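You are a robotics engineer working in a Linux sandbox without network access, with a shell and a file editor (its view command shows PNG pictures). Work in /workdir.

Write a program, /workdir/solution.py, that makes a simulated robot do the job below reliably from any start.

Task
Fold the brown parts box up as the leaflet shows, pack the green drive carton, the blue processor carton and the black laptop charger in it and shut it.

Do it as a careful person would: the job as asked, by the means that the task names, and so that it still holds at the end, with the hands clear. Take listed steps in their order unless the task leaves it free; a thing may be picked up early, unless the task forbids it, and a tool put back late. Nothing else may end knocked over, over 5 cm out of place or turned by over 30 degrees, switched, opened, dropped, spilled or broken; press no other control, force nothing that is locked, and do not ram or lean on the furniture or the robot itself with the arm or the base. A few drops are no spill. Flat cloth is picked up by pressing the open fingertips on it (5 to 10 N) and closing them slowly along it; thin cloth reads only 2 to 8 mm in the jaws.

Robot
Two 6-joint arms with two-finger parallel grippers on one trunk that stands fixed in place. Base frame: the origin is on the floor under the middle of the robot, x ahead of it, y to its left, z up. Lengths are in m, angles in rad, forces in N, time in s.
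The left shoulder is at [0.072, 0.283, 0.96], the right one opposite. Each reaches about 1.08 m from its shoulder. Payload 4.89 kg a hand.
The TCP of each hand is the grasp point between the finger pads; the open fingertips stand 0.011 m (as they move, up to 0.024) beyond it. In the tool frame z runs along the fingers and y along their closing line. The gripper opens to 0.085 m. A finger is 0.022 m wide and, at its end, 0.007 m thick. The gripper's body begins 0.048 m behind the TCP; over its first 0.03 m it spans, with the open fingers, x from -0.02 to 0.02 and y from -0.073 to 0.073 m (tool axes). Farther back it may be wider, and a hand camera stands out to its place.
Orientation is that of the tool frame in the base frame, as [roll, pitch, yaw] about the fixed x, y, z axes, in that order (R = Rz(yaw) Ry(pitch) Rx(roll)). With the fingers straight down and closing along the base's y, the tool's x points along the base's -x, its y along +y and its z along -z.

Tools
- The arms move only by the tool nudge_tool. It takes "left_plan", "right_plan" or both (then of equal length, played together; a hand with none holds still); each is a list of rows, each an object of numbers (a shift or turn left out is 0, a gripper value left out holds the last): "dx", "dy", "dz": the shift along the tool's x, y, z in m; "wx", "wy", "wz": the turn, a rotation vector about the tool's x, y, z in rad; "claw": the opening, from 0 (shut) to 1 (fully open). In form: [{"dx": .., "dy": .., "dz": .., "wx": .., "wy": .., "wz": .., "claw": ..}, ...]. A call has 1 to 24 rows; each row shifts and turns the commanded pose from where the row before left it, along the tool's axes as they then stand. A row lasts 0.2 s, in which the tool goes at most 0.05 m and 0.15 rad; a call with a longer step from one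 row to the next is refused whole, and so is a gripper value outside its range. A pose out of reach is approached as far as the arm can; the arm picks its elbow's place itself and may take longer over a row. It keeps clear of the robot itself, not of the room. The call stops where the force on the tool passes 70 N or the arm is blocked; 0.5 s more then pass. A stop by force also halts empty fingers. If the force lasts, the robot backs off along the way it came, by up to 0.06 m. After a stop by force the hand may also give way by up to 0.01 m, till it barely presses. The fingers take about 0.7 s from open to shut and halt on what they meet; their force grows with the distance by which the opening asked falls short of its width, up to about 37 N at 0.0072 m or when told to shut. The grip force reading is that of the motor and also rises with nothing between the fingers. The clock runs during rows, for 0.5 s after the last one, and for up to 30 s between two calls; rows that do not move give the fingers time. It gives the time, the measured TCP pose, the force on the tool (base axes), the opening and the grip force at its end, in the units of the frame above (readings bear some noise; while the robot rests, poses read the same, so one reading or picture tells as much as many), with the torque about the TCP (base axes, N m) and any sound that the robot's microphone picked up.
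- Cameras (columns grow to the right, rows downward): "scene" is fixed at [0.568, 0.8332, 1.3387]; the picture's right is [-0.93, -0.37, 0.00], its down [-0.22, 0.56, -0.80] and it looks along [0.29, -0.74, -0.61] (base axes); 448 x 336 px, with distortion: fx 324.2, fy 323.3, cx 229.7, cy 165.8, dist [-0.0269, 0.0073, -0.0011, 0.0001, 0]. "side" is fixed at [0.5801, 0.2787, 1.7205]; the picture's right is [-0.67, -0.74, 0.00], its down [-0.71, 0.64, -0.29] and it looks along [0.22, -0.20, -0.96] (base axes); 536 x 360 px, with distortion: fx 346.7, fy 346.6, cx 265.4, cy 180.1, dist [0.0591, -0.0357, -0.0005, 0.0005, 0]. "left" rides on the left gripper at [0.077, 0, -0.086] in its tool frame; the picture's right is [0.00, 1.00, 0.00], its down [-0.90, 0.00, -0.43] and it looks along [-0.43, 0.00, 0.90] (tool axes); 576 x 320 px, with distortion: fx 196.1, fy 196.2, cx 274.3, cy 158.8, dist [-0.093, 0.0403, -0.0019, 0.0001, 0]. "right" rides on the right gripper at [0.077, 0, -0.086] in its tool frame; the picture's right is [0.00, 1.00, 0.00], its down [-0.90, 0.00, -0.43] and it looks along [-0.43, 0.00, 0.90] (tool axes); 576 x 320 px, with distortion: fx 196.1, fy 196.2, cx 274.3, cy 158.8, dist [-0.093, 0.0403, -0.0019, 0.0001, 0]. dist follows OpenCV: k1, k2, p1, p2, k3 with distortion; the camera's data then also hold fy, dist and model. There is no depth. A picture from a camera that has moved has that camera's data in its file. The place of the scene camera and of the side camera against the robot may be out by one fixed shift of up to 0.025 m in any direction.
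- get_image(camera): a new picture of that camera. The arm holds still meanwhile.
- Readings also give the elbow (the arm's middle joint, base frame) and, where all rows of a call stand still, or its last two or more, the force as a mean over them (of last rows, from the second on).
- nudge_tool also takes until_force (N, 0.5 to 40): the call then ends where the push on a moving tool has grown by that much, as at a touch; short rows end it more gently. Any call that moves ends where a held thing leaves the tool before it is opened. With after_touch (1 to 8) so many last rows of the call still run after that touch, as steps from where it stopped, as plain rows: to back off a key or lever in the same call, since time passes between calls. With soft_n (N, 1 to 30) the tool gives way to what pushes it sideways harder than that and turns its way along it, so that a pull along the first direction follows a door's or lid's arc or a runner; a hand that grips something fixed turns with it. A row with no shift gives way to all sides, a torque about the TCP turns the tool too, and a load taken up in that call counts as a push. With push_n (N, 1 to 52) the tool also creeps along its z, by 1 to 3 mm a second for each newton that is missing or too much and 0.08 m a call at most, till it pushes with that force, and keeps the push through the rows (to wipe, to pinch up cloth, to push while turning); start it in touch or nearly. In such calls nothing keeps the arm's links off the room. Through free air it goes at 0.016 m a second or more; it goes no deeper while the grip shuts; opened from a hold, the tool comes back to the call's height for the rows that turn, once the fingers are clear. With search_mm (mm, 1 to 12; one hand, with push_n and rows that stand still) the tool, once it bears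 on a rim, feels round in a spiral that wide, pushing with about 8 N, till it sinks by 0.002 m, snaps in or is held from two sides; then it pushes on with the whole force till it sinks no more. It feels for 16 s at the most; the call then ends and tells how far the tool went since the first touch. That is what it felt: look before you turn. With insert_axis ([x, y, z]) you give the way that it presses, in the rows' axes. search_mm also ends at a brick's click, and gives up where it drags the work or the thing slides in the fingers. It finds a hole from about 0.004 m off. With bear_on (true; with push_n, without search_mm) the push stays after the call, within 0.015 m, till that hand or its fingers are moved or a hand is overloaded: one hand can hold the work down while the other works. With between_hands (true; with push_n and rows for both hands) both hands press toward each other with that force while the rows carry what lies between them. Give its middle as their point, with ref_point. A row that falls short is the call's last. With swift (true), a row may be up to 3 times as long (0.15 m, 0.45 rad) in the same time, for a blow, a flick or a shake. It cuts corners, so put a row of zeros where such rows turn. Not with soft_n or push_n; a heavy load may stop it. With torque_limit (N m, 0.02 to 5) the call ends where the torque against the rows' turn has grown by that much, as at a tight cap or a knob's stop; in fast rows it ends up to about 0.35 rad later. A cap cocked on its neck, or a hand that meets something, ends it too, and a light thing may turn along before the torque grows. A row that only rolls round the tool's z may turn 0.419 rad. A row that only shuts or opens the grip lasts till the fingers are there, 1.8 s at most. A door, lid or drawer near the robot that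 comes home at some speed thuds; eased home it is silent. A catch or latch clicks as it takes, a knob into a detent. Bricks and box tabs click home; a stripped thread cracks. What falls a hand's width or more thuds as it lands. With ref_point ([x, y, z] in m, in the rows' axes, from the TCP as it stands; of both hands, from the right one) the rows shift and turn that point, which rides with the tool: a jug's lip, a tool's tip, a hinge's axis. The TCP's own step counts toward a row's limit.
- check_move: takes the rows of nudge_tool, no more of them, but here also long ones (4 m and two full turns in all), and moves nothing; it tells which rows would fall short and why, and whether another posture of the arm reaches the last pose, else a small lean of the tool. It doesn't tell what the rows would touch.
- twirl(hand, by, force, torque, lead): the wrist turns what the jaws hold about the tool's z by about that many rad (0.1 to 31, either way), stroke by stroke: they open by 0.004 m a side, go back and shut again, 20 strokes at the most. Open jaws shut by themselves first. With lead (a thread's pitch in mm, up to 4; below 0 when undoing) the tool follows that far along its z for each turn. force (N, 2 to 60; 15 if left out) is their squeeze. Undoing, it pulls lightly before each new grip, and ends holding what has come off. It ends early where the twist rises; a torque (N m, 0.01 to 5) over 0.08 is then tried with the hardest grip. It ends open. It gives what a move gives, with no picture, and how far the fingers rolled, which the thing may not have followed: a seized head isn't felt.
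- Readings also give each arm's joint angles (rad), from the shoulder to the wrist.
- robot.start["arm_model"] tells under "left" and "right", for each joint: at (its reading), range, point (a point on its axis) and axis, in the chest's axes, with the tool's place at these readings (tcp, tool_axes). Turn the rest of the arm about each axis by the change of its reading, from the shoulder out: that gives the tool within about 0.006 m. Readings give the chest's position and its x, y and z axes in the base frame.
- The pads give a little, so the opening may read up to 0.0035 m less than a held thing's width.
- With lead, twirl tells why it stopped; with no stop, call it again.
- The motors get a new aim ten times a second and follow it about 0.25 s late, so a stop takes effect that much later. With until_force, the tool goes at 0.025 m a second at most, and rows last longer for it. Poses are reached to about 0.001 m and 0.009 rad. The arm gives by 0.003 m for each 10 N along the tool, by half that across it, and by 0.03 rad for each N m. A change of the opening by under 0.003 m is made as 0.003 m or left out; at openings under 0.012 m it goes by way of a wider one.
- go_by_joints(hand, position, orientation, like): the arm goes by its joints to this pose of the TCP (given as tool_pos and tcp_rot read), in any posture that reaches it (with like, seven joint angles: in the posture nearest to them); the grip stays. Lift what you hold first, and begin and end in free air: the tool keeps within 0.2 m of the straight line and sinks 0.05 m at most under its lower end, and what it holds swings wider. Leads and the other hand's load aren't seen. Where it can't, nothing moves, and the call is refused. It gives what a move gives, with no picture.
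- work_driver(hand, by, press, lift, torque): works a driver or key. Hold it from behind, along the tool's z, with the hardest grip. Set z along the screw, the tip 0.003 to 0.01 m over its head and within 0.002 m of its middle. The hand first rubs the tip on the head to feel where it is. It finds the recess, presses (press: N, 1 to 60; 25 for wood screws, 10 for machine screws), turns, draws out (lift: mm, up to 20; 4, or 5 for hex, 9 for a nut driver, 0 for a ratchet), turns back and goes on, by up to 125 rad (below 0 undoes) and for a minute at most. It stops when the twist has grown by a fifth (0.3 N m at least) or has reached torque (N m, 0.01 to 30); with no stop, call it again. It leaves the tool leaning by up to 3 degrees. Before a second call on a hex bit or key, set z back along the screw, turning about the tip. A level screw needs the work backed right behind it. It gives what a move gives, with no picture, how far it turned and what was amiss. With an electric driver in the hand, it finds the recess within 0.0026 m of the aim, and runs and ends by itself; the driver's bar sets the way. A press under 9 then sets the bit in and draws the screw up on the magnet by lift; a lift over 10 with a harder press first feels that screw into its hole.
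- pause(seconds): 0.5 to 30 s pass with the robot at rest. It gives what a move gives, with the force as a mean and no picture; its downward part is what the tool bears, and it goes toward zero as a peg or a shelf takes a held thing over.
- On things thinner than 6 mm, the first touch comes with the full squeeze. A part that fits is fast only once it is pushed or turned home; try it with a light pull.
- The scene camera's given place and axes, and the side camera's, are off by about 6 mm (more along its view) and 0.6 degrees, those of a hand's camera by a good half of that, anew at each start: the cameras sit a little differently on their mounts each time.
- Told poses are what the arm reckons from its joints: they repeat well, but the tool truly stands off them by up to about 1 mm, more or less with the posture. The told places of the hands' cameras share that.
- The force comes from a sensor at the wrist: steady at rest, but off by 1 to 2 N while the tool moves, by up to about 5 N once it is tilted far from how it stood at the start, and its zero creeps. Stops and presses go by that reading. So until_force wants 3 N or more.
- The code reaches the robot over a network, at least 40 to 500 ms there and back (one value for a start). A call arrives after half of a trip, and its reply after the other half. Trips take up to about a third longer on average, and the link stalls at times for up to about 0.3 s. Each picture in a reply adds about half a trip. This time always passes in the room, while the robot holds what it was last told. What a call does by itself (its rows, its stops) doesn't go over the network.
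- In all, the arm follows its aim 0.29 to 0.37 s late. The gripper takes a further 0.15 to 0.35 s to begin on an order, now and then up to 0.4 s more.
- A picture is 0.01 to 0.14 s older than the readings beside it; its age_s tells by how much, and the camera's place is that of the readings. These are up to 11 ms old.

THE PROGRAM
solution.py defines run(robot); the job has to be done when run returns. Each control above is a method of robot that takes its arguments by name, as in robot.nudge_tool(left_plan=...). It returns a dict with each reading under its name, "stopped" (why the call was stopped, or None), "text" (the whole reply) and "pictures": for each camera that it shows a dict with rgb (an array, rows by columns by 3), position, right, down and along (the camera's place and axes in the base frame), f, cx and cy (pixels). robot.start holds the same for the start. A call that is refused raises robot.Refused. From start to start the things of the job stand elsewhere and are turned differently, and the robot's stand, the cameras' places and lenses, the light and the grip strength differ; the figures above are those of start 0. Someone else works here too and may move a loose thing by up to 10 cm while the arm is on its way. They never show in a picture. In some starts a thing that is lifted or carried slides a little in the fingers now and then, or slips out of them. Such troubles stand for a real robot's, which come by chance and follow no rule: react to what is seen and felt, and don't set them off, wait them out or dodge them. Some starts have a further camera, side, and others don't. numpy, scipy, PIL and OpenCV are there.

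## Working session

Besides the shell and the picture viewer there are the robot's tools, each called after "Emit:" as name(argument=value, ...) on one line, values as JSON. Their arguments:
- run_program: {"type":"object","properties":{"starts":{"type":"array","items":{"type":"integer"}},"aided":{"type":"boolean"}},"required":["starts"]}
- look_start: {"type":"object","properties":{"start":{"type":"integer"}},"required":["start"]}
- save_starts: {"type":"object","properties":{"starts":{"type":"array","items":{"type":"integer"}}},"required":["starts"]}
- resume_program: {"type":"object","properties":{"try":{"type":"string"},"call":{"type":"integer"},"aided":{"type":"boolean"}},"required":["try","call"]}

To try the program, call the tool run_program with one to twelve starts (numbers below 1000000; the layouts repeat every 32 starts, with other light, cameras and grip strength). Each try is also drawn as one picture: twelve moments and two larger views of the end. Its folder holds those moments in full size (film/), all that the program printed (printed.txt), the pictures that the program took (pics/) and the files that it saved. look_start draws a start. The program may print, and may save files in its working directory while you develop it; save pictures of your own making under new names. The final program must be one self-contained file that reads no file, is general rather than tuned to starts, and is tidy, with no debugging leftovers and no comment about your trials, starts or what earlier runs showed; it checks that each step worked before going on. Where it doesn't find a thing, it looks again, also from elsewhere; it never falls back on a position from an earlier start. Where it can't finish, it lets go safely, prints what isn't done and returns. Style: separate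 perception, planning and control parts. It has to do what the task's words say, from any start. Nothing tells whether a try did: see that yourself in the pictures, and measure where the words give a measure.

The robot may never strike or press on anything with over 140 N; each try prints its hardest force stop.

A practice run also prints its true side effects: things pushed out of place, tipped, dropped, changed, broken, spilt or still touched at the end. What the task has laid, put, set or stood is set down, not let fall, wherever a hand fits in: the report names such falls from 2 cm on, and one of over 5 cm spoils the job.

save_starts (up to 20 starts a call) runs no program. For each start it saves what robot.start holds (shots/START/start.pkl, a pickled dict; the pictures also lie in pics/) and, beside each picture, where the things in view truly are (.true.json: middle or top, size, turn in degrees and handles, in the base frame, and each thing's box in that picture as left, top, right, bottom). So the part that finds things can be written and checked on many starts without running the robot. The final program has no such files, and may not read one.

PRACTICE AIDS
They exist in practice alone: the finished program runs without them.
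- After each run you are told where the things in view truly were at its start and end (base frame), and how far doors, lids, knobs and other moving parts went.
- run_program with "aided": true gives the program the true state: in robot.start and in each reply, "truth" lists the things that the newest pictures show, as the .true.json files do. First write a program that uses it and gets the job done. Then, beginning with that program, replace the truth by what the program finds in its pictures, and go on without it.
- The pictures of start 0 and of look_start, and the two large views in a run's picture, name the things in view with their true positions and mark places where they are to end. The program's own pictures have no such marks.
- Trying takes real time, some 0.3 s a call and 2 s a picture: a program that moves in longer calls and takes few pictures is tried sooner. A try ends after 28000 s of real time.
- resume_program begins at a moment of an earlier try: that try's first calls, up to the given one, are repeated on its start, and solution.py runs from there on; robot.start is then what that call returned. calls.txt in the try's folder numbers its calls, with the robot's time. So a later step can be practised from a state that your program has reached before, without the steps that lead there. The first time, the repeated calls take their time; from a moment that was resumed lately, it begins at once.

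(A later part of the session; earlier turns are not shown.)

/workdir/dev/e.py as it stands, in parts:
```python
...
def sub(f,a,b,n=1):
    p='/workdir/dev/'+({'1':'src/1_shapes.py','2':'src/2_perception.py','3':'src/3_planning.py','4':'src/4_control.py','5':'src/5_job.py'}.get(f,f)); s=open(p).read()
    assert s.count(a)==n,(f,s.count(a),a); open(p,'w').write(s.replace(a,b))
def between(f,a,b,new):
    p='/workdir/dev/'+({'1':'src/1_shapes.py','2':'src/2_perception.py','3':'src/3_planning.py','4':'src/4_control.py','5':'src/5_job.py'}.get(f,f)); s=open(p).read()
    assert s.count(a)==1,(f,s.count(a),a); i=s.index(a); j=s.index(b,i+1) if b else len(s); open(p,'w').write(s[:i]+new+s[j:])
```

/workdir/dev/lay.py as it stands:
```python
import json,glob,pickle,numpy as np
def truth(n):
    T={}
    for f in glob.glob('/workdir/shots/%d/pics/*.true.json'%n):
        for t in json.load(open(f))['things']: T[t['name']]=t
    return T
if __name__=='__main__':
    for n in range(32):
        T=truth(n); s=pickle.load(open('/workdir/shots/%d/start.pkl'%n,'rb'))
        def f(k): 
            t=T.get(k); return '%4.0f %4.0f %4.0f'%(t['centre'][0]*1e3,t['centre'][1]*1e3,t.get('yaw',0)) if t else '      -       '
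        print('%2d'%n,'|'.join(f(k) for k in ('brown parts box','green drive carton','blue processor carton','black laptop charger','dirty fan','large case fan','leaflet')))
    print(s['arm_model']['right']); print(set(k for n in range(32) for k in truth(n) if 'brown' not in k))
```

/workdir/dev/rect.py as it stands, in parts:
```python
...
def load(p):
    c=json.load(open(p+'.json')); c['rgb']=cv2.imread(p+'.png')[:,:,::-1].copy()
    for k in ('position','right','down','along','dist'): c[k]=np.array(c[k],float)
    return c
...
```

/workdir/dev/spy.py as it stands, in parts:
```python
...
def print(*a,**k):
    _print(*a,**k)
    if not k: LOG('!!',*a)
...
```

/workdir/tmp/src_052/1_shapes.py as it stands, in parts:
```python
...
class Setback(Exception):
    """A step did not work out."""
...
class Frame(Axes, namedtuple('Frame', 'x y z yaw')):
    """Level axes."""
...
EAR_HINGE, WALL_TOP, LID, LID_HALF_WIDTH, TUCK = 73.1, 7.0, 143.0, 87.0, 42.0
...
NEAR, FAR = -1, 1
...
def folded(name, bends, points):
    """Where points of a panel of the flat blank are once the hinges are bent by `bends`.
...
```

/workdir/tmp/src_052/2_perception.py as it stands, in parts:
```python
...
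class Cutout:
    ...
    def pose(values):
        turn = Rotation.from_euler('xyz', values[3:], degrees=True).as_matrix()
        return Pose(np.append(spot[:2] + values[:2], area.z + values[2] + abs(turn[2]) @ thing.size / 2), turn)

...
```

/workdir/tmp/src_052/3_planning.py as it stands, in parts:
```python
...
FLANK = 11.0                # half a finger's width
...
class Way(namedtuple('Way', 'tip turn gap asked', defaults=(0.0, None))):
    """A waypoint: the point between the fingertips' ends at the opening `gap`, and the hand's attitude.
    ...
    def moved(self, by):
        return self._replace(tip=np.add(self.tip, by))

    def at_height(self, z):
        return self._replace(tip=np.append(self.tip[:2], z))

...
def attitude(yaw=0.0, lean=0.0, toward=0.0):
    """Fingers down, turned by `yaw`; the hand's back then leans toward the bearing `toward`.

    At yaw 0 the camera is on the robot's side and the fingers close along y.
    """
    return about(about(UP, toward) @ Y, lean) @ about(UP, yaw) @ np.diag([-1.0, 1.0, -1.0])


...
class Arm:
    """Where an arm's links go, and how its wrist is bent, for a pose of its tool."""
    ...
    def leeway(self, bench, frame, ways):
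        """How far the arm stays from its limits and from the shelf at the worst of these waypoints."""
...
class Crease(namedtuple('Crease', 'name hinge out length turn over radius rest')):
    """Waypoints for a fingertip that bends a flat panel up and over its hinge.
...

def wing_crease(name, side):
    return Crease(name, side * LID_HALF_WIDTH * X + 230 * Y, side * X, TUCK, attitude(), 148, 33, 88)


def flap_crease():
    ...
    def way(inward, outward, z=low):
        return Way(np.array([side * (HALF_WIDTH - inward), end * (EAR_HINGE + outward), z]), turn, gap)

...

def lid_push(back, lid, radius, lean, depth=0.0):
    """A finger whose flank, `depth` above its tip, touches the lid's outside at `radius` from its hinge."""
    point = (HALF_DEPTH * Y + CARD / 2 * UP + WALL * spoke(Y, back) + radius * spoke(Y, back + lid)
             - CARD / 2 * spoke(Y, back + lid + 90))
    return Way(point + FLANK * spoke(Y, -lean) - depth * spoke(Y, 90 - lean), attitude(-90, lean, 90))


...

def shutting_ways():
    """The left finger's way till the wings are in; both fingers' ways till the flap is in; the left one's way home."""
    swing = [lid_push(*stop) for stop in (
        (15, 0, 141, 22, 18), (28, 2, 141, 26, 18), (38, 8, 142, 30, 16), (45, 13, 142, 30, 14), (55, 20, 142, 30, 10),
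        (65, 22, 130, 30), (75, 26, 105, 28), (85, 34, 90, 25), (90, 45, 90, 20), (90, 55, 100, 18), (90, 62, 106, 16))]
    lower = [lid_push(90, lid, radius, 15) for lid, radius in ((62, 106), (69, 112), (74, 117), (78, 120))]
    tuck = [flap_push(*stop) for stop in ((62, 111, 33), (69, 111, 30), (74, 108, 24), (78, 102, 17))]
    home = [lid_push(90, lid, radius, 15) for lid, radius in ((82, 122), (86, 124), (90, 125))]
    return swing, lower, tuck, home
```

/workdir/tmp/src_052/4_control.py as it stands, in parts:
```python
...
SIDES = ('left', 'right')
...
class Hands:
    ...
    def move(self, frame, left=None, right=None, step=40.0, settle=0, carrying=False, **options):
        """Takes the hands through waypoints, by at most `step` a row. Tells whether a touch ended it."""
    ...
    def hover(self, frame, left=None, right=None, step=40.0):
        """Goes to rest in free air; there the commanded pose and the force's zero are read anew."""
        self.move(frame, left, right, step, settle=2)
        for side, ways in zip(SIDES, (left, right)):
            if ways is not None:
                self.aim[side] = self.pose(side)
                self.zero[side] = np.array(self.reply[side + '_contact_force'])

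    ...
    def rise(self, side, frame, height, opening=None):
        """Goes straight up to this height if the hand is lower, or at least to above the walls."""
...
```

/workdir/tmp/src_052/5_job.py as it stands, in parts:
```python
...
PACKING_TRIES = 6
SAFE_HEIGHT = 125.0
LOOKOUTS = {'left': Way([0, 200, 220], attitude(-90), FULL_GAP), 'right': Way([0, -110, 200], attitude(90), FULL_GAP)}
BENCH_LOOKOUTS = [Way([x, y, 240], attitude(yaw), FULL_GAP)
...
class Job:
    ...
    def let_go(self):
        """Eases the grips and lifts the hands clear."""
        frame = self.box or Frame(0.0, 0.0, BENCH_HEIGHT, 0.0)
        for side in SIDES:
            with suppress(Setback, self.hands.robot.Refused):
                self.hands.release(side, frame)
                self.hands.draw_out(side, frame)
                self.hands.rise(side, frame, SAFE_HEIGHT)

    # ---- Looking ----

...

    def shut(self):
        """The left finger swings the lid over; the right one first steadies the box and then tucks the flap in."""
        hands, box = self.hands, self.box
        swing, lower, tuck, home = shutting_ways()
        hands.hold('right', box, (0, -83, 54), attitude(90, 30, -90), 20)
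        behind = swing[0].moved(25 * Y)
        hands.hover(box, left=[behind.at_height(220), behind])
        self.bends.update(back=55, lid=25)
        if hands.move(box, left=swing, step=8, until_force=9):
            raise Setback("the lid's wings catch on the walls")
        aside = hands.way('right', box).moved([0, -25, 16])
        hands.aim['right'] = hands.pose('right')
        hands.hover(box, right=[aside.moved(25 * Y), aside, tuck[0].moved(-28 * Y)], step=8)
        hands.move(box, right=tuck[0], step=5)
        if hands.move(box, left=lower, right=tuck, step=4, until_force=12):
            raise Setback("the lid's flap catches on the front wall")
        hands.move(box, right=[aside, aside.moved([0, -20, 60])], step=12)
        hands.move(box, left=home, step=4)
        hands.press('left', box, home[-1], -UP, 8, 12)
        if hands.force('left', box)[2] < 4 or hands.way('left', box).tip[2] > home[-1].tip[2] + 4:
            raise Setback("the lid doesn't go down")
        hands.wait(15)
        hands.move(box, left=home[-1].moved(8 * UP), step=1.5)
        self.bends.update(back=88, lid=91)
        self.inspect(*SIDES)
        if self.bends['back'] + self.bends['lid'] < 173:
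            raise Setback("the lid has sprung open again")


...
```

```bash
cd /workdir; grep -n "^def attitude" -A8 dev/src/3_planning.py; grep -n "^FLANK" dev/src/*.py; cd dev; PYTHONPATH=. python3 - <<'E'
from e import *
sub('3', "TUCK, attitude(), 148, 33, 88)", "TUCK, attitude(), 153, 33, 91)")
sub('3', '''def shutting_ways():
''', '''def wing_push(name, side, back, lid):
    """A finger that comes from the front and holds a wing's corner a little inward."""
    point = folded(name, {'back': back, 'lid': lid, name: 97}, np.array([side * (LID_HALF_WIDTH + 32), 239, 0]))
    return Way(point + side * FLANK * X, attitude(0, 45, -90 + 15 * side))


def guiding_ways(name, side):
    """Both fingers' ways that take one wing past the top of its wall."""
    return ([lid_push(*stop) for stop in WINGS_ENTERING],
            [wing_push(name, side, *stop[:2]) for stop in WINGS_ENTERING])


def shutting_ways():
''')
sub('3', '''        (65, 22, 130, 30), (75, 26, 105, 28), (85, 34, 90, 25), (90, 45, 90, 20), (90, 55, 100, 18), (90, 62, 106, 16))]
''', '''        (65, 22, 130, 30), (75, 26, 105, 28), *WINGS_ENTERING)]
''')
sub('3', '''def lid_push(back, lid, radius, lean, depth=0.0):
''', '''WINGS_ENTERING = ((85, 34, 90, 25), (90, 45, 90, 20), (90, 55, 100, 18), (90, 62, 106, 16))


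def lid_push(back, lid, radius, lean, depth=0.0):
''')
sub('5', '''        if hands.move(box, left=swing, step=8, until_force=9):
            raise Setback("the lid's wings catch on the walls")
        aside = hands.way('right', box).moved([0, -25, 16])
        hands.aim['right'] = hands.pose('right')
        hands.hover(box, right=[aside.moved(25 * Y), aside, tuck[0].moved(-28 * Y)], step=8)
''', '''        caught = hands.move(box, left=swing, step=8, until_force=9)
        aside = hands.way('right', box).moved([0, -25, 16])
        hands.aim['right'] = hands.pose('right')
        hands.move(box, right=[aside.moved(25 * Y), aside], step=8)
        if caught and not (self.guide_wing('far wing', FAR) or self.guide_wing('near wing', NEAR)):
            raise Setback("the lid's wings catch on the walls")
        hands.hover(box, right=tuck[0].moved(-28 * Y), step=8)
''')
sub('5', '''    def shut(self):
''', '''    def guide_wing(self, name, side):
        """Lowers the lid anew while the right fingertip holds this wing in. Tells whether the wings went in."""
        hands, box = self.hands, self.box
        lid, wing = guiding_ways(name, side)
        outside = wing[0].moved(15 * side * X)
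        hands.move(box, left=lid[0], step=8)
        hands.hover(box, right=[outside.moved(-120 * Y), outside], step=20)
        hands.move(box, right=wing[0], step=3)
        caught = hands.move(box, left=lid, right=wing, step=5, until_force=9)
        outside = hands.way('right', box).moved(15 * side * X)
        hands.move(box, right=[outside, outside.moved(-110 * Y)], step=20)
        return not caught

    def shut(self):
''')
sub('5', '''                self.hands.rise(side, frame, SAFE_HEIGHT)

    # ---- Looking''', '''                self.hands.rise(side, frame, OVER_LID if 'lid' in self.bends else SAFE_HEIGHT)

    # ---- Looking''')
sub('5', '''SAFE_HEIGHT = 125.0
''', '''SAFE_HEIGHT, OVER_LID = 125.0, 215.0
''')
E
cd ..; grep -n "'lid'" dev/src/2_perception.py dev/src/5_job.py | cut -c1-170; grep -n "def find_box" -A24 dev/src/2_perception.py; python3 dev/build.py 22 052_start524159 21 exp tries=1
```

```text
43:def attitude(yaw=0.0, lean=0.0, toward=0.0):
44-    """Fingers down, turned by `yaw`; the hand's back then leans toward the bearing `toward`.
45-
46-    At yaw 0 the camera is on the robot's side and the fingers close along y.
47-    """
48-    return about(about(UP, toward) @ Y, lean) @ about(UP, yaw) @ np.diag([-1.0, 1.0, -1.0])
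49-
50-
51-def tool_pose(frame, way):
dev/src/3_planning.py:8:FLANK = 11.0                # half a finger's width
dev/src/2_perception.py:12:SPRINGY = ('floor', 'near side', 'far side', 'front', 'back', 'lid', 'near wing', 'far wing')
dev/src/5_job.py:78:                self.hands.rise(side, frame, OVER_LID if 'lid' in self.bends else SAFE_HEIGHT)
dev/src/5_job.py:132:        self.bends.update(bent, **{name: fit.bends[name] for name in ('floor', 'back', 'lid') if name in fit.bends})
dev/src/5_job.py:640:        if self.bends['back'] + self.bends['lid'] < 173:
295:def find_box(views, frame, bends):
296-    """The partly folded box, at or near this frame. Once its back wall is bent, it may lie tipped onto its lid."""
297-    shapes = [{**bends, 'floor': tilt} for tilt in {0, bends.get('back', 0)}]
298-
299-    def best_fit(start):
300-        fits = [fit_box(views, start(shape), shape, [name for name in SPRINGY if shape.get(name)]) for shape in shapes]
301-        return max(fits, key=support)
302-
303-    fit = best_fit(lambda shape: frame)
304-    if support(fit) < 0.6:
305-        signs, steps = {view: view.card_signs() for view in views}, np.outer([30, 12, 5], [1, 1, 0.35])
306-        moved = best_fit(lambda shape: climb(partial(card_cover, signs, bends=shape), frame, steps))
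307-        fit = max(fit, moved, key=support)
308-    if support(fit) < 0.45:
309-        raise Setback("the box doesn't look as it should")
310-    return fit
311-
312-
313-def bend_scores(views, frame, bends, name):
314-    """How well this hinge's bend, and ever smaller ones, explain the views.
315-
316-    The room's floor is brown too, so card has to be warmer than the ground round the box.
317-    """
318-    least = -38 if name.endswith(' ear') else -8        # ears that aren't folded splay outward
319-    shapes = [{**bends, name: angle} for angle in np.arange(bends[name] + 15, least, -15)]
resume 052_start524159 call 308
```

Emit:
resume_program(try="052_start524159", call=308, aided=true)

```text
start 524159: the program ran to its end; ended at 837 s after 16 calls; force stops 0; side effects: none; picture: runs/055_start524159/film.png
truly, at the start (base frame, m): brown parts box middle [0.779, 0.168, 0.741], turned 17.0 degrees; green drive carton middle [0.717, -0.064, 0.749], turned -25.0 degrees; brown parts box inside top [0.778, 0.169, 0.743], turned 17.0 degrees; blue processor carton middle [0.67, -0.154, 0.75], turned 5.0 degrees; black laptop charger middle [0.886, -0.142, 0.753], turned -15.0 degrees; brown parts box left back ear middle [0.637, 0.23, 0.741], turned to 0.0 degrees (shut 90.0, open 0.0); brown parts box left lid wing middle [0.617, 0.33, 0.741], turned to 0.0 degrees (shut 90.0, open 0.0); brown parts box left side middle [0.667, 0.133, 0.741], turned to 0.0 degrees (shut 90.0, open 0.0); brown parts box left front ear middle [0.697, 0.035, 0.741], turned to -0.0 degrees (shut 90.0, open 0.0); brown parts box back wall middle [0.749, 0.265, 0.741], turned to -0.0 degrees (shut 90.0, open 0.0); brown parts box lid middle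 [0.72, 0.358, 0.741], turned to 0.0 degrees (shut 90.0, open 0.0); brown parts box lid flap middle [0.693, 0.446, 0.741], turned to 0.0 degrees (shut 90.0, open 0.0); large fan rotor middle [0.91, -0.38, 0.961], turned to 0.0 degrees (shut 0.0, open 360.0); large case fan middle [0.91, -0.38, 0.96], turned -90.0 degrees; brown parts box inner wall middle [0.826, 0.015, 0.741], turned to -0.0 degrees (shut 90.0, open 0.0); brown parts box front wall middle [0.809, 0.07, 0.741], turned to -0.0 degrees (shut 90.0, open 0.0)
truly, at the end (base frame, m): brown parts box middle [0.685, 0.116, 0.741], turned 0.0 degrees; green drive carton middle [0.643, 0.12, 0.752], turned 90.0 degrees; brown parts box inside top [0.685, 0.118, 0.743], turned 0.0 degrees; blue processor carton middle [0.713, 0.149, 0.753], turned 0.0 degrees; black laptop charger middle [0.714, 0.089, 0.756], turned 0.0 degrees; brown parts box lid flap middle [0.685, 0.287, 0.912], turned to 80.9 degrees (shut 90.0, open 0.0); brown parts box lid middle [0.685, 0.267, 0.838], turned to 17.3 degrees (shut 90.0, open 0.0); brown parts box right lid wing middle [0.773, 0.251, 0.85], turned to 86.9 degrees (shut 90.0, open 0.0); brown parts box left lid wing middle [0.598, 0.252, 0.85], turned to 88.8 degrees (shut 90.0, open 0.0); brown parts box wall top middle [0.685, 0.042, 0.793], turned to 81.5 degrees (shut 90.0, open 0.0); brown parts box right back ear middle [0.747, 0.188, 0.766], turned to 91.4 degrees (shut 90.0, open 0.0); brown parts box left back ear middle [0.622, 0.189, 0.767], turned to 89.9 degrees (shut 90.0, open 0.0); brown parts box back wall middle [0.685, 0.212, 0.759], turned to 42.2 degrees (shut 90.0, open 0.0); brown parts box front wall middle [0.685, 0.039, 0.767], turned to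 89.5 degrees (shut 90.0, open 0.0); brown parts box inner wall middle [0.685, 0.046, 0.768], turned to 97.6 degrees (shut 90.0, open 0.0); brown parts box right side middle [0.776, 0.116, 0.767], turned to 91.4 degrees (shut 90.0, open 0.0)
truly, parts that move: brown parts box left back ear turns from 90 (shut) to 0 (open) degrees: 0 at the start, 0 to 91.6 on the way, 89.9 at the end; brown parts box left lid wing turns from 90 (shut) to 0 (open) degrees: 0 at the start, 0 to 88.8 on the way, 88.8 at the end; brown parts box left side turns from 90 (shut) to 0 (open) degrees: 0 at the start, 0 to 90.6 on the way, 90.6 at the end; brown parts box left front ear turns from 90 (shut) to 0 (open) degrees: -0 at the start, -0 to -0 on the way, -0 at the end; brown parts box back wall turns from 90 (shut) to 0 (open) degrees: -0 at the start, -0 to 90.6 on the way, 42.2 at the end; brown parts box lid turns from 90 (shut) to 0 (open) degrees: 0 at the start, -0.8 to 39.8 on the way, 17.3 at the end; brown parts box lid flap turns from 90 (shut) to 0 (open) degrees: 0 at the start, 0 to 80.9 on the way, 80.9 at the end; large fan rotor turns from 0 (shut) to 360 (open) degrees: 0 at the start, 0 to 0 on the way, 0 at the end
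STOPPED at 21 shut the lid : stopped in row 11 (right hand): the arm was blocked (forearm on something outside); the commanded pose is now the measured one
```

```bash
cd /workdir; tail -12 runs/055_start524159/log.txt | cut -c1-250; ls runs/055_start524159/film
```

```text
#314 shut:593 R[-0.8 -82.8 54.0][0.7 0.9 -0.5] 
#315 shut:593 R[-0.3 -84.0 47.8][3.2 -1.5 19.9] 
#316 shut:595 L[-1.3 291.3 29.0] 
#317 shut:597 L[0.6 179.6 147.4] bw=58 lid=2 
#318 shut:597 L[1.1 30.3 118.4][0.1 1.8 0.7] bw=90 lid=39 
#319 shut:597 Lbe=92 stopped in row 2 (left hand): touch ies on the row's line, as far along as th
#320 shut:600 R[-3.9 -107.8 52.7] 
#321 guide_wing:581 L[-0.3 48.3 125.5][-0.5 1.1 1.7] Lbe=90 bw=89 lid=29 
#322 guide_wing:582 R[62.2 -117.2 101.2][0.5 1.0 -0.8] the right forearm leant on something, up to 40 N stopped in row 11 (right hand): the arm w
!! STOPPED at 21 shut the lid : stopped in row 11 (right hand): the arm was blocked (forearm on something outside); the commanded pose is now the measured one
#323 let_go:54 L[-0.2 48.6 214.8] bw=42 lid=17 
#324 let_go:54 R[62.5 -117.1 215.0][0.3 1.1 -1.0] 
00_792s.png
01_792s.png
02_792s.png
03_835s.png
04_835s.png
05_835s.png
06_835s.png
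07_835s.png
08_835s.png
09_837s.png
10_837s.png
11_837s.png
```

View /workdir/runs/055_start524159/film.png

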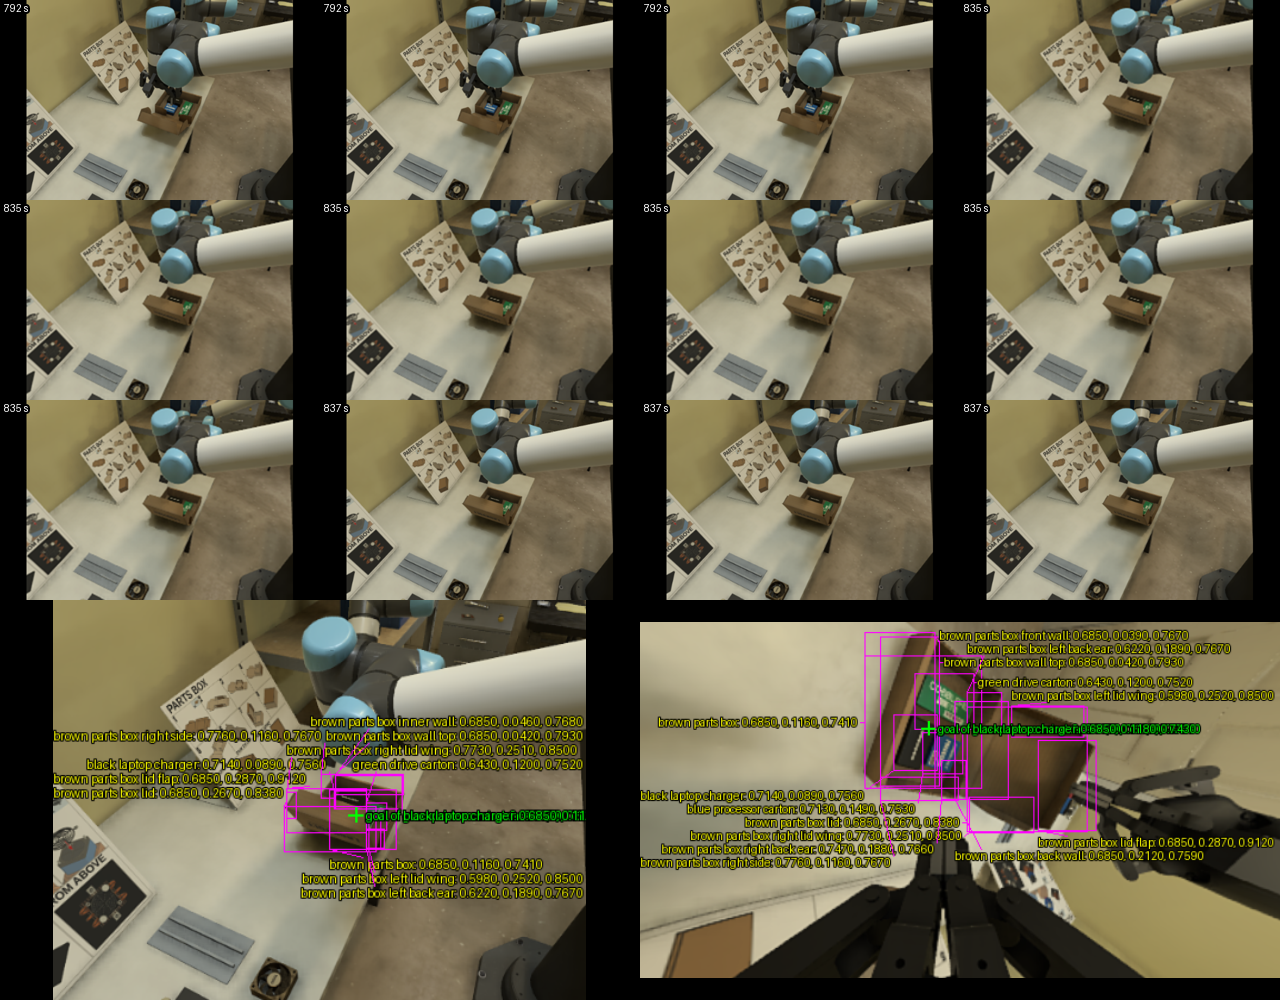

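```bash
cd /workdir; grep -n "^def packing_place" -A16 dev/src/3_planning.py; cd dev; PYTHONPATH=. python3 - <<'E'
from e import *
sub('3', '''    """A finger that comes from the front and holds a wing's corner a little inward."""''', '''    """A finger that leans away from the box and holds a wing's corner a little inward."""''')
sub('3', "attitude(0, 45, -90 + 15 * side))", "attitude(0, 18, -90 + 70 * side))")
between('5', "    def guide_wing(self, name, side):\n", "    def shut(self):\n", '''    def guide_wing(self, name, side):
        """Lowers the lid anew while the right fingertip holds this wing in. Tells whether the wings went in."""
        hands, box = self.hands, self.box
        lid, wing = guiding_ways(name, side)
        before = hands.way('right', box)
        outside = wing[0].moved(18 * side * X)
        detour = [before, before.at_height(OVER_LID), outside.at_height(OVER_LID), outside]
        hands.move(box, left=lid[0], step=8)
        hands.hover(box, right=detour)
        hands.move(box, right=wing[0], step=3)
        caught = hands.move(box, left=lid, right=wing, step=5, until_force=9)
        hands.move(box, right=[hands.way('right', box).moved(18 * side * X)] + detour[::-1])
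        return not caught

''')
E
cd ..; grep -n "def guide_wing" -B2 -A18 dev/src/5_job.py | tail -8; python3 dev/build.py 22 052_start524159 21 exp tries=1
```

```text
147:def packing_place(clearance, bench):
148-    """Where the tray gets its lid and is packed, with room for the fingers at both ends."""
149-    return choose_place(clearance, bench, [rectangle(-100, 100, -112, 340), rectangle(-165, 165, 190, 270)], 110.0)
150-
151-
152-def plan_slide(clearance, start, goal):
153-    """Places (x, y, yaw) by which the blank slides from start to goal past the obstacles, in short turns."""
154-    def shifted(places, by):
155-        return np.concatenate([placed(np.array([[0.0, by]]), places)[..., 0, :], places[..., 2:]], -1)
156-
157-    start, goal = shifted(np.array(start), BLANK_MIDDLE), shifted(np.array(goal), BLANK_MIDDLE)
158-    goal[2] = start[2] + wrap(goal[2] - start[2])
159-    outline = outline_of([panel.corners for name, panel in PANELS.items() if name != 'floor'], 25.0) - [0, BLANK_MIDDLE]
160-    weights = np.array([1.0, 1.0, 2.5])
161-
162-    def cost(routes):
163-        legs = np.diff(routes, axis=1)
611-        hands.move(box, right=[hands.way('right', box).moved(18 * side * X)] + detour[::-1])
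612-        return not caught
613-
614-    def shut(self):
615-        """The left finger swings the lid over; the right one first steadies the box and then tucks the flap in."""
616-        hands, box = self.hands, self.box
617-        swing, lower, tuck, home = shutting_ways()
618-        hands.hold('right', box, (0, -83, 54), attitude(90, 30, -90), 20)
resume 052_start524159 call 308
```

Emit:
resume_program(try="052_start524159", call=308, aided=true)

```text
start 524159: the program ran to its end; ended at 836 s after 16 calls; force stops 0; side effects: none; picture: runs/056_start524159/film.png
truly, at the start (base frame, m): brown parts box middle [0.779, 0.168, 0.741], turned 17.0 degrees; green drive carton middle [0.717, -0.064, 0.749], turned -25.0 degrees; brown parts box inside top [0.778, 0.169, 0.743], turned 17.0 degrees; blue processor carton middle [0.67, -0.154, 0.75], turned 5.0 degrees; black laptop charger middle [0.886, -0.142, 0.753], turned -15.0 degrees; brown parts box left back ear middle [0.637, 0.23, 0.741], turned to 0.0 degrees (shut 90.0, open 0.0); brown parts box left lid wing middle [0.617, 0.33, 0.741], turned to 0.0 degrees (shut 90.0, open 0.0); brown parts box left side middle [0.667, 0.133, 0.741], turned to 0.0 degrees (shut 90.0, open 0.0); brown parts box left front ear middle [0.697, 0.035, 0.741], turned to -0.0 degrees (shut 90.0, open 0.0); brown parts box back wall middle [0.749, 0.265, 0.741], turned to -0.0 degrees (shut 90.0, open 0.0); brown parts box lid middle [0.72, 0.358, 0.741], turned to 0.0 degrees (shut 90.0, open 0.0); brown parts box lid flap middle [0.693, 0.446, 0.741], turned to 0.0 degrees (shut 90.0, open 0.0); large fan rotor middle [0.91, -0.38, 0.961], turned to 0.0 degrees (shut 0.0, open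 360.0); large case fan middle [0.91, -0.38, 0.96], turned -90.0 degrees; brown parts box inner wall middle [0.826, 0.015, 0.741], turned to -0.0 degrees (shut 90.0, open 0.0); brown parts box front wall middle [0.809, 0.07, 0.741], turned to -0.0 degrees (shut 90.0, open 0.0)
truly, at the end (base frame, m): brown parts box middle [0.685, 0.116, 0.741], turned 0.0 degrees; green drive carton middle [0.643, 0.12, 0.752], turned 90.0 degrees; brown parts box inside top [0.685, 0.118, 0.743], turned 0.0 degrees; blue processor carton middle [0.713, 0.149, 0.753], turned 0.0 degrees; black laptop charger middle [0.714, 0.089, 0.756], turned 0.0 degrees; brown parts box lid flap middle [0.685, 0.286, 0.912], turned to 80.9 degrees (shut 90.0, open 0.0); brown parts box lid middle [0.685, 0.267, 0.838], turned to 17.3 degrees (shut 90.0, open 0.0); brown parts box right lid wing middle [0.773, 0.251, 0.85], turned to 87.0 degrees (shut 90.0, open 0.0); brown parts box left lid wing middle [0.598, 0.252, 0.85], turned to 88.8 degrees (shut 90.0, open 0.0); brown parts box wall top middle [0.685, 0.042, 0.793], turned to 81.5 degrees (shut 90.0, open 0.0); brown parts box right side middle [0.776, 0.116, 0.767], turned to 91.4 degrees (shut 90.0, open 0.0); brown parts box right back ear middle [0.747, 0.188, 0.766], turned to 91.4 degrees (shut 90.0, open 0.0); brown parts box left back ear middle [0.622, 0.189, 0.767], turned to 89.9 degrees (shut 90.0, open 0.0); brown parts box back wall middle [0.685, 0.211, 0.759], turned to 42.2 degrees (shut 90.0, open 0.0); brown parts box inner wall middle [0.685, 0.046, 0.768], turned to 97.6 degrees (shut 90.0, open 0.0); brown parts box front wall middle [0.685, 0.039, 0.767], turned to 89.5 degrees (shut 90.0, open 0.0)
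truly, parts that move: brown parts box left back ear turns from 90 (shut) to 0 (open) degrees: 0 at the start, 0 to 91.2 on the way, 89.9 at the end; brown parts box left lid wing turns from 90 (shut) to 0 (open) degrees: 0 at the start, 0 to 88.8 on the way, 88.8 at the end; brown parts box left side turns from 90 (shut) to 0 (open) degrees: 0 at the start, 0 to 90.6 on the way, 90.6 at the end; brown parts box left front ear turns from 90 (shut) to 0 (open) degrees: -0 at the start, -0 to -0 on the way, -0 at the end; brown parts box back wall turns from 90 (shut) to 0 (open) degrees: -0 at the start, -0 to 90.5 on the way, 42.2 at the end; brown parts box lid turns from 90 (shut) to 0 (open) degrees: 0 at the start, -0.8 to 39.9 on the way, 17.3 at the end; brown parts box lid flap turns from 90 (shut) to 0 (open) degrees: 0 at the start, 0 to 80.9 on the way, 80.9 at the end; large fan rotor turns from 0 (shut) to 360 (open) degrees: 0 at the start, 0 to 0 on the way, 0 at the end
STOPPED at 21 shut the lid : the right hand cannot reach there
```

```bash
cd /workdir; tail -7 runs/056_start524159/log.txt | cut -c1-330; sed -n 1,42p dev/src/3_planning.py; sed -n 51,146p dev/src/3_planning.py
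```

```text
#319 shut:598 Lbe=91 stopped in row 2 (left hand): touch ies on the row's line, as far along as th
#320 shut:601 R[-3.5 -107.0 53.4] 
#321 guide_wing:583 L[0.0 48.1 125.8] bw=89 lid=29 
#322 guide_wing:584 R[82.3 -25.1 200.7] right hand out of reach, approached as far as the arm can: row 17 (row 17: joint 3 at its 
!! STOPPED at 21 shut the lid : the right hand cannot reach there
#323 let_go:54 L[-0.1 48.4 215.0] bw=42 lid=17 
#324 let_go:54 R[81.1 -25.6 208.0][1.0 -1.1 -0.3] right hand out of reach, approached as far as the arm can: row 1 (row 1: joint 3 at its en


# ======================================================================================
# Planning
# ======================================================================================

FULL_GAP = 85.0
FLANK = 11.0                # half a finger's width
CAMERA = np.array([77.0, 0.0, -86.0])
SHELF = (215.0, -25.0)      # the shelf fills what lies beyond this x and right of this y of the bench
OVERHANG_PLACE = 58.0       # the box's middle from the bench's edge: its near side then hangs over
DRAG_LAG = 7.0              # by how far a dragging fingertip trails its aim
CARRY_HEIGHT = 72.0         # of a carried thing's underside, which clears the walls
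TIPPING_SLANT = 42.0        # a thing that stands on edge is set down so aslant that it tips onto a face
# What the fingers keep off in the box's frame: the tray, widened for their knuckles, and the open lid.
TRAY_OBSTACLES = (rectangle(-108, 108, -94, 90), rectangle(-150, 150, 50, 240))
OPEN_LID = slab(rectangle(-95, 95, 105, 240), 170)

Grasp = namedtuple('Grasp', 'frame gap')
# The stretch that an arm has to spare, its wrist's angles, and balls (middle, radius) round its links.
Posture = namedtuple('Posture', 'spare pitch roll balls')


class Way(namedtuple('Way', 'tip turn gap asked', defaults=(0.0, None))):
    """A waypoint: the point between the fingertips' ends at the opening `gap`, and the hand's attitude.

    `asked` is the opening asked of the fingers, where that is another.
    """

    def moved(self, by):
        return self._replace(tip=np.add(self.tip, by))

    def at_height(self, z):
        return self._replace(tip=np.append(self.tip[:2], z))

    def drawn_back(self, by):
        return self.moved(-by * self.turn[:, 2])

    def asking(self, opening):
        return self._replace(asked=opening)


def tool_pose(frame, way):
    turn = frame.turn @ way.turn
    return frame.world(way.tip) - tip_reach(way.gap) * turn[:, 2], turn


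class Arm:
    """Where an arm's links go, and how its wrist is bent, for a pose of its tool."""

    def __init__(self, model, chest):
        points = 1000 * (np.array(model['point']) + chest)
        across, roll = np.array(model['axis'][1]), np.array(model['axis'][6])
        self.shoulder = points[0]
        self.offset = (points[5] - points[0]) @ across
        self.upper = np.linalg.norm(np.cross(points[3] - points[1], across))
        self.fore = np.linalg.norm(np.cross(points[4] - points[3], across))
        self.wrist = np.linalg.norm(np.cross(points[6] - points[5], roll))
        self.hand = abs((1000 * (np.array(model['tcp']) + chest) - points[5]) @ roll)
        self.most_pitch, self.most_roll = np.degrees([model['range'][4][1], model['range'][6][1]])

    def posture(self, tcp, turn):
        middle = tcp - self.hand * turn[:, 2]
        reach = middle - self.shoulder
        bearing = np.arctan2(reach[1], reach[0]) - np.arcsin(self.offset / np.hypot(*reach[:2]))
        ahead, across = np.array([[np.cos(bearing), np.sin(bearing), 0], [-np.sin(bearing), np.cos(bearing), 0]])
        back = np.cross(across, turn[:, 2])
        back /= np.linalg.norm(back)
        fore_end = middle + self.wrist * back - self.offset * across
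        span = fore_end - self.shoulder
        length = np.linalg.norm(span)
        slope = np.arctan2(span[2], span @ ahead) - np.arccos(
            min((self.fore ** 2 + length ** 2 - self.upper ** 2) / (2 * self.fore * length), 1))
        pitch = 90 + np.degrees(np.arctan2(-back[2], -back @ ahead) - slope)
        roll = np.degrees(np.arctan2(-back @ turn[:, 1], back @ turn[:, 0]))
        balls = [(fore_end, 72), (middle + self.wrist * back, 60), (middle, 60), (tcp + turn @ CAMERA, 32),
                 (tcp - 120 * turn[:, 2], 45)] + [(tcp + turn @ [0, side * 60, -62], 22) for side in (-1, 1)]
        balls += [(fore_end - share * span, 50) for share in (0.08, 0.16, 0.24)]
        return Posture(self.upper + self.fore - length, pitch, roll, balls)

    def leeway(self, bench, frame, ways):
        """How far the arm stays from its limits and from the shelf at the worst of these waypoints."""
        margins = []
        for way in ways:
            posture = self.posture(*tool_pose(frame, way))
            margins += [posture.spare - 3, 3 * (self.most_pitch - posture.pitch),
                        self.most_roll - 10 - abs(posture.roll)]
            for middle, radius in posture.balls:
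                x, y, _ = bench.local(middle)
                margins.append(np.hypot(max(SHELF[0] - x, 0), max(y - SHELF[1], 0)) - radius - 10)
        return min(margins)

    def first_within_reach(self, bench, frame, attitudes, ways_at):
        """The first attitude at which the waypoints `ways_at` it are well within reach, or else the best one."""
        return max(attitudes, key=lambda turn: min(self.leeway(bench, frame, ways_at(turn)), 12))

    def halfway(self, first, last):
        """The pose between two others by which the wrist doesn't roll against its stop."""
        tcp = (first[0] + last[0]) / 2
        turn = first[1] @ Rotation.from_rotvec(Rotation.from_matrix(first[1].T @ last[1]).as_rotvec() / 2).as_matrix()
        roll = (self.posture(*first[:2]).roll + self.posture(*last[:2]).roll) / 2
        if abs(wrap(roll - self.posture(tcp, turn).roll)) > 90:
            axis = first[1][:, 2] + last[1][:, 2]
            axis /= np.linalg.norm(axis)
            turn = Rotation.align_vectors([axis], [first[1][:, 2]])[0].as_matrix() @ first[1]
            turn = turn @ about(UP, roll - self.posture(tcp, turn).roll)
        return tcp, turn, last[2]


def outline_of(polygons, spacing=14.0):
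    return np.vstack([along_outline(corners, spacing)[0] for corners in polygons])[:, :2]


def placed(points, places):
    """Flat points, moved to each of the places (x, y, yaw)."""
    places = np.asarray(places, float)
    turned = (points[:, 0] + 1j * points[:, 1]) * np.exp(1j * np.radians(places[..., 2:]))
    return np.stack([turned.real, turned.imag], -1) + places[..., None, :2]


def choose_place(clearance, bench, polygons, wanted_y):
    """A place at the bench's edge where this outline is free, near the base frame's `wanted_y`."""
    places = np.array([(OVERHANG_PLACE, y, 0.0) for y in np.arange(200.0, 600.0, 2)])
    rings = [np.mean(corners, axis=0) * (1 - share) + np.array(corners) * share
             for corners in polygons for share in (1.0, 0.7, 0.4, 0.1)]
    room = clearance.at(placed(outline_of(rings), places)).min(1)
    best = np.argmax(np.minimum(room, 22) - 0.03 * abs(places[:, 1] + bench.y - wanted_y))
    if room[best] < -8:
        raise Setback("there is no room for the box at the bench's edge")
    return places[best]


def folding_place(clearance, bench):
    """Where the flat blank is folded, with room for the fingers beside it."""
    fingers = rectangle(-180, 180, -135, 135)
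    return choose_place(clearance, bench, [panel.corners for panel in PANELS.values()] + [fingers], 160.0)
```

```bash
cd /workdir; head -12 dev/off.py; ls shots | head -3; cat > tmp/g1.py <<'E'
import glob,pickle,json
exec(''.join(open(f).read() for f in sorted(glob.glob('/workdir/dev/src/*.py'))))
st=pickle.load(open(sorted(glob.glob('/workdir/shots/*/start.pkl'))[0],'rb'))
arms={s:Arm(st['arm_model'][s],np.array(st['chest position'])) for s in SIDES}
a=arms['right']; print(a.upper,a.fore,a.wrist,a.hand,a.offset)
cases=[]
for f in glob.glob('/workdir/runs/04[069]_*/states.json'):
    s=json.load(open(f))
    if '21' in s: cases.append((Frame(*s['21']['bench']),Frame(*s['21']['box'])))
print(len(cases),np.round([(b.x,b.y) for _,b in cases]).astype(int).tolist())
for name,side in (('far wing',1),('near wing',-1)):
  for lean,toward in ((0,0),(12,-90+90*side),(20,-90+40*side),(30,-90),(30,-90+20*side),(35,-90+15*side),(45,-90),(45,-90+15*side)):
    r=[]
    for bench,box in cases:
        ws=[w._replace(turn=attitude(0,lean,toward)) for w in guiding_ways(name,side)[1]]
        r.append(a.leeway(bench,box,ws+[ws[0].moved(18*side*X)]))
    print(name,lean,toward,np.percentile(r,[0,25,50,100]).round())
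E
python3 tmp/g1.py
```

```text
import sys,json,glob,time; sys.path.insert(0,'/workdir/dev')
from lay import truth
exec(''.join(open(f).read() for f in sorted(glob.glob('/workdir/dev/src/*.py'))))
np.set_printoptions(precision=1,suppress=True,linewidth=200)
class Lazy(dict):
    def __getitem__(s,n): return dict.__getitem__(s,n)()
    def items(s): return ((n,s[n]) for n in s)
def load_views(d,mounts=None):
    d=d if '/' in d else 'runs/'+d
    L=json.load(open(d+'/looks.json')); out=Lazy()
    fs=[f[:-4] for f in sorted(glob.glob(d+'/pics/*.png'),key=lambda f:(int(f.split('/')[-1].split('_')[0]),f)) if '/000_' not in f][-len(L):]
    def one(n,l,p):
0
1
10
425.02812276530796 391.94806034253514 100.06520191061875 242.09846000000013 133.98072
27 [[688, 117], [687, 114], [686, 130], [688, 113], [686, 138], [738, 115], [686, 110], [736, 113], [685, 114], [688, 112], [737, 52], [687, 117], [687, 119], [687, 113], [687, 116], [687, 112], [688, 113], [687, 112], [686, 113], [736, 106], [737, 110], [735, 149], [735, 170], [738, 113], [736, 96], [686, 92], [689, 111]]
far wing 0 0 [-79. -41. -10.   5.]
far wing 12 0 [-128.  -91.  -60.  -45.]
far wing 20 -50 [-88. -55. -22.  -8.]
far wing 30 -90 [-35.  -8.  -7.  30.]
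far wing 30 -70 [-59. -37. -36.   3.]
far wing 35 -75 [-70. -44. -43.  -3.]
far wing 45 -90 [-33. -28. -28.   7.]
far wing 45 -75 [-74. -61. -60. -28.]
near wing 0 0 [ 77. 122. 129. 136.]
near wing 12 -180 [118. 127. 127. 134.]
near wing 20 -130 [128. 130. 131. 138.]
near wing 30 -90 [133. 135. 136. 144.]
near wing 30 -110 [130. 132. 132. 140.]
near wing 35 -105 [130. 133. 133. 141.]
near wing 45 -90 [133. 136. 136. 146.]
near wing 45 -105 [129. 131. 131. 140.]
```

```bash
cd /workdir; cp tmp/src_052/3_planning.py tmp/src_052/5_job.py dev/src/; cd dev; PYTHONPATH=. python3 - <<'E'
from e import *
sub('3', '''def wing_crease(name, side):
    return Crease(name, side * LID_HALF_WIDTH * X + 230 * Y, side * X, TUCK, attitude(), 148, 33, 88)
''', '''def wing_crease(name, side):
    """The wings are to lean a little inward, so that they pass inside the walls."""
    return Crease(name, side * LID_HALF_WIDTH * X + 230 * Y, side * X, TUCK, attitude(), 153, 33, 91)
''')
sub('5', '''                self.hands.rise(side, frame, SAFE_HEIGHT)

    # ---- Looking''', '''                self.hands.rise(side, frame, OVER_LID if 'lid' in self.bends else SAFE_HEIGHT)

    # ---- Looking''')
sub('5', '''SAFE_HEIGHT = 125.0
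''', '''SAFE_HEIGHT, OVER_LID = 125.0, 215.0
''')
E
cd ..; diff -r tmp/src_052 dev/src; python3 dev/build.py 22
```

```text
diff -r tmp/src_052/3_planning.py dev/src/3_planning.py
397c397,398
<     return Crease(name, side * LID_HALF_WIDTH * X + 230 * Y, side * X, TUCK, attitude(), 148, 33, 88)
---
>     """The wings are to lean a little inward, so that they pass inside the walls."""
>     return Crease(name, side * LID_HALF_WIDTH * X + 230 * Y, side * X, TUCK, attitude(), 153, 33, 91)
diff -r tmp/src_052/5_job.py dev/src/5_job.py
9c9
< SAFE_HEIGHT = 125.0
---
> SAFE_HEIGHT, OVER_LID = 125.0, 215.0
78c78
<                 self.hands.rise(side, frame, SAFE_HEIGHT)
---
>                 self.hands.rise(side, frame, OVER_LID if 'lid' in self.bends else SAFE_HEIGHT)
```

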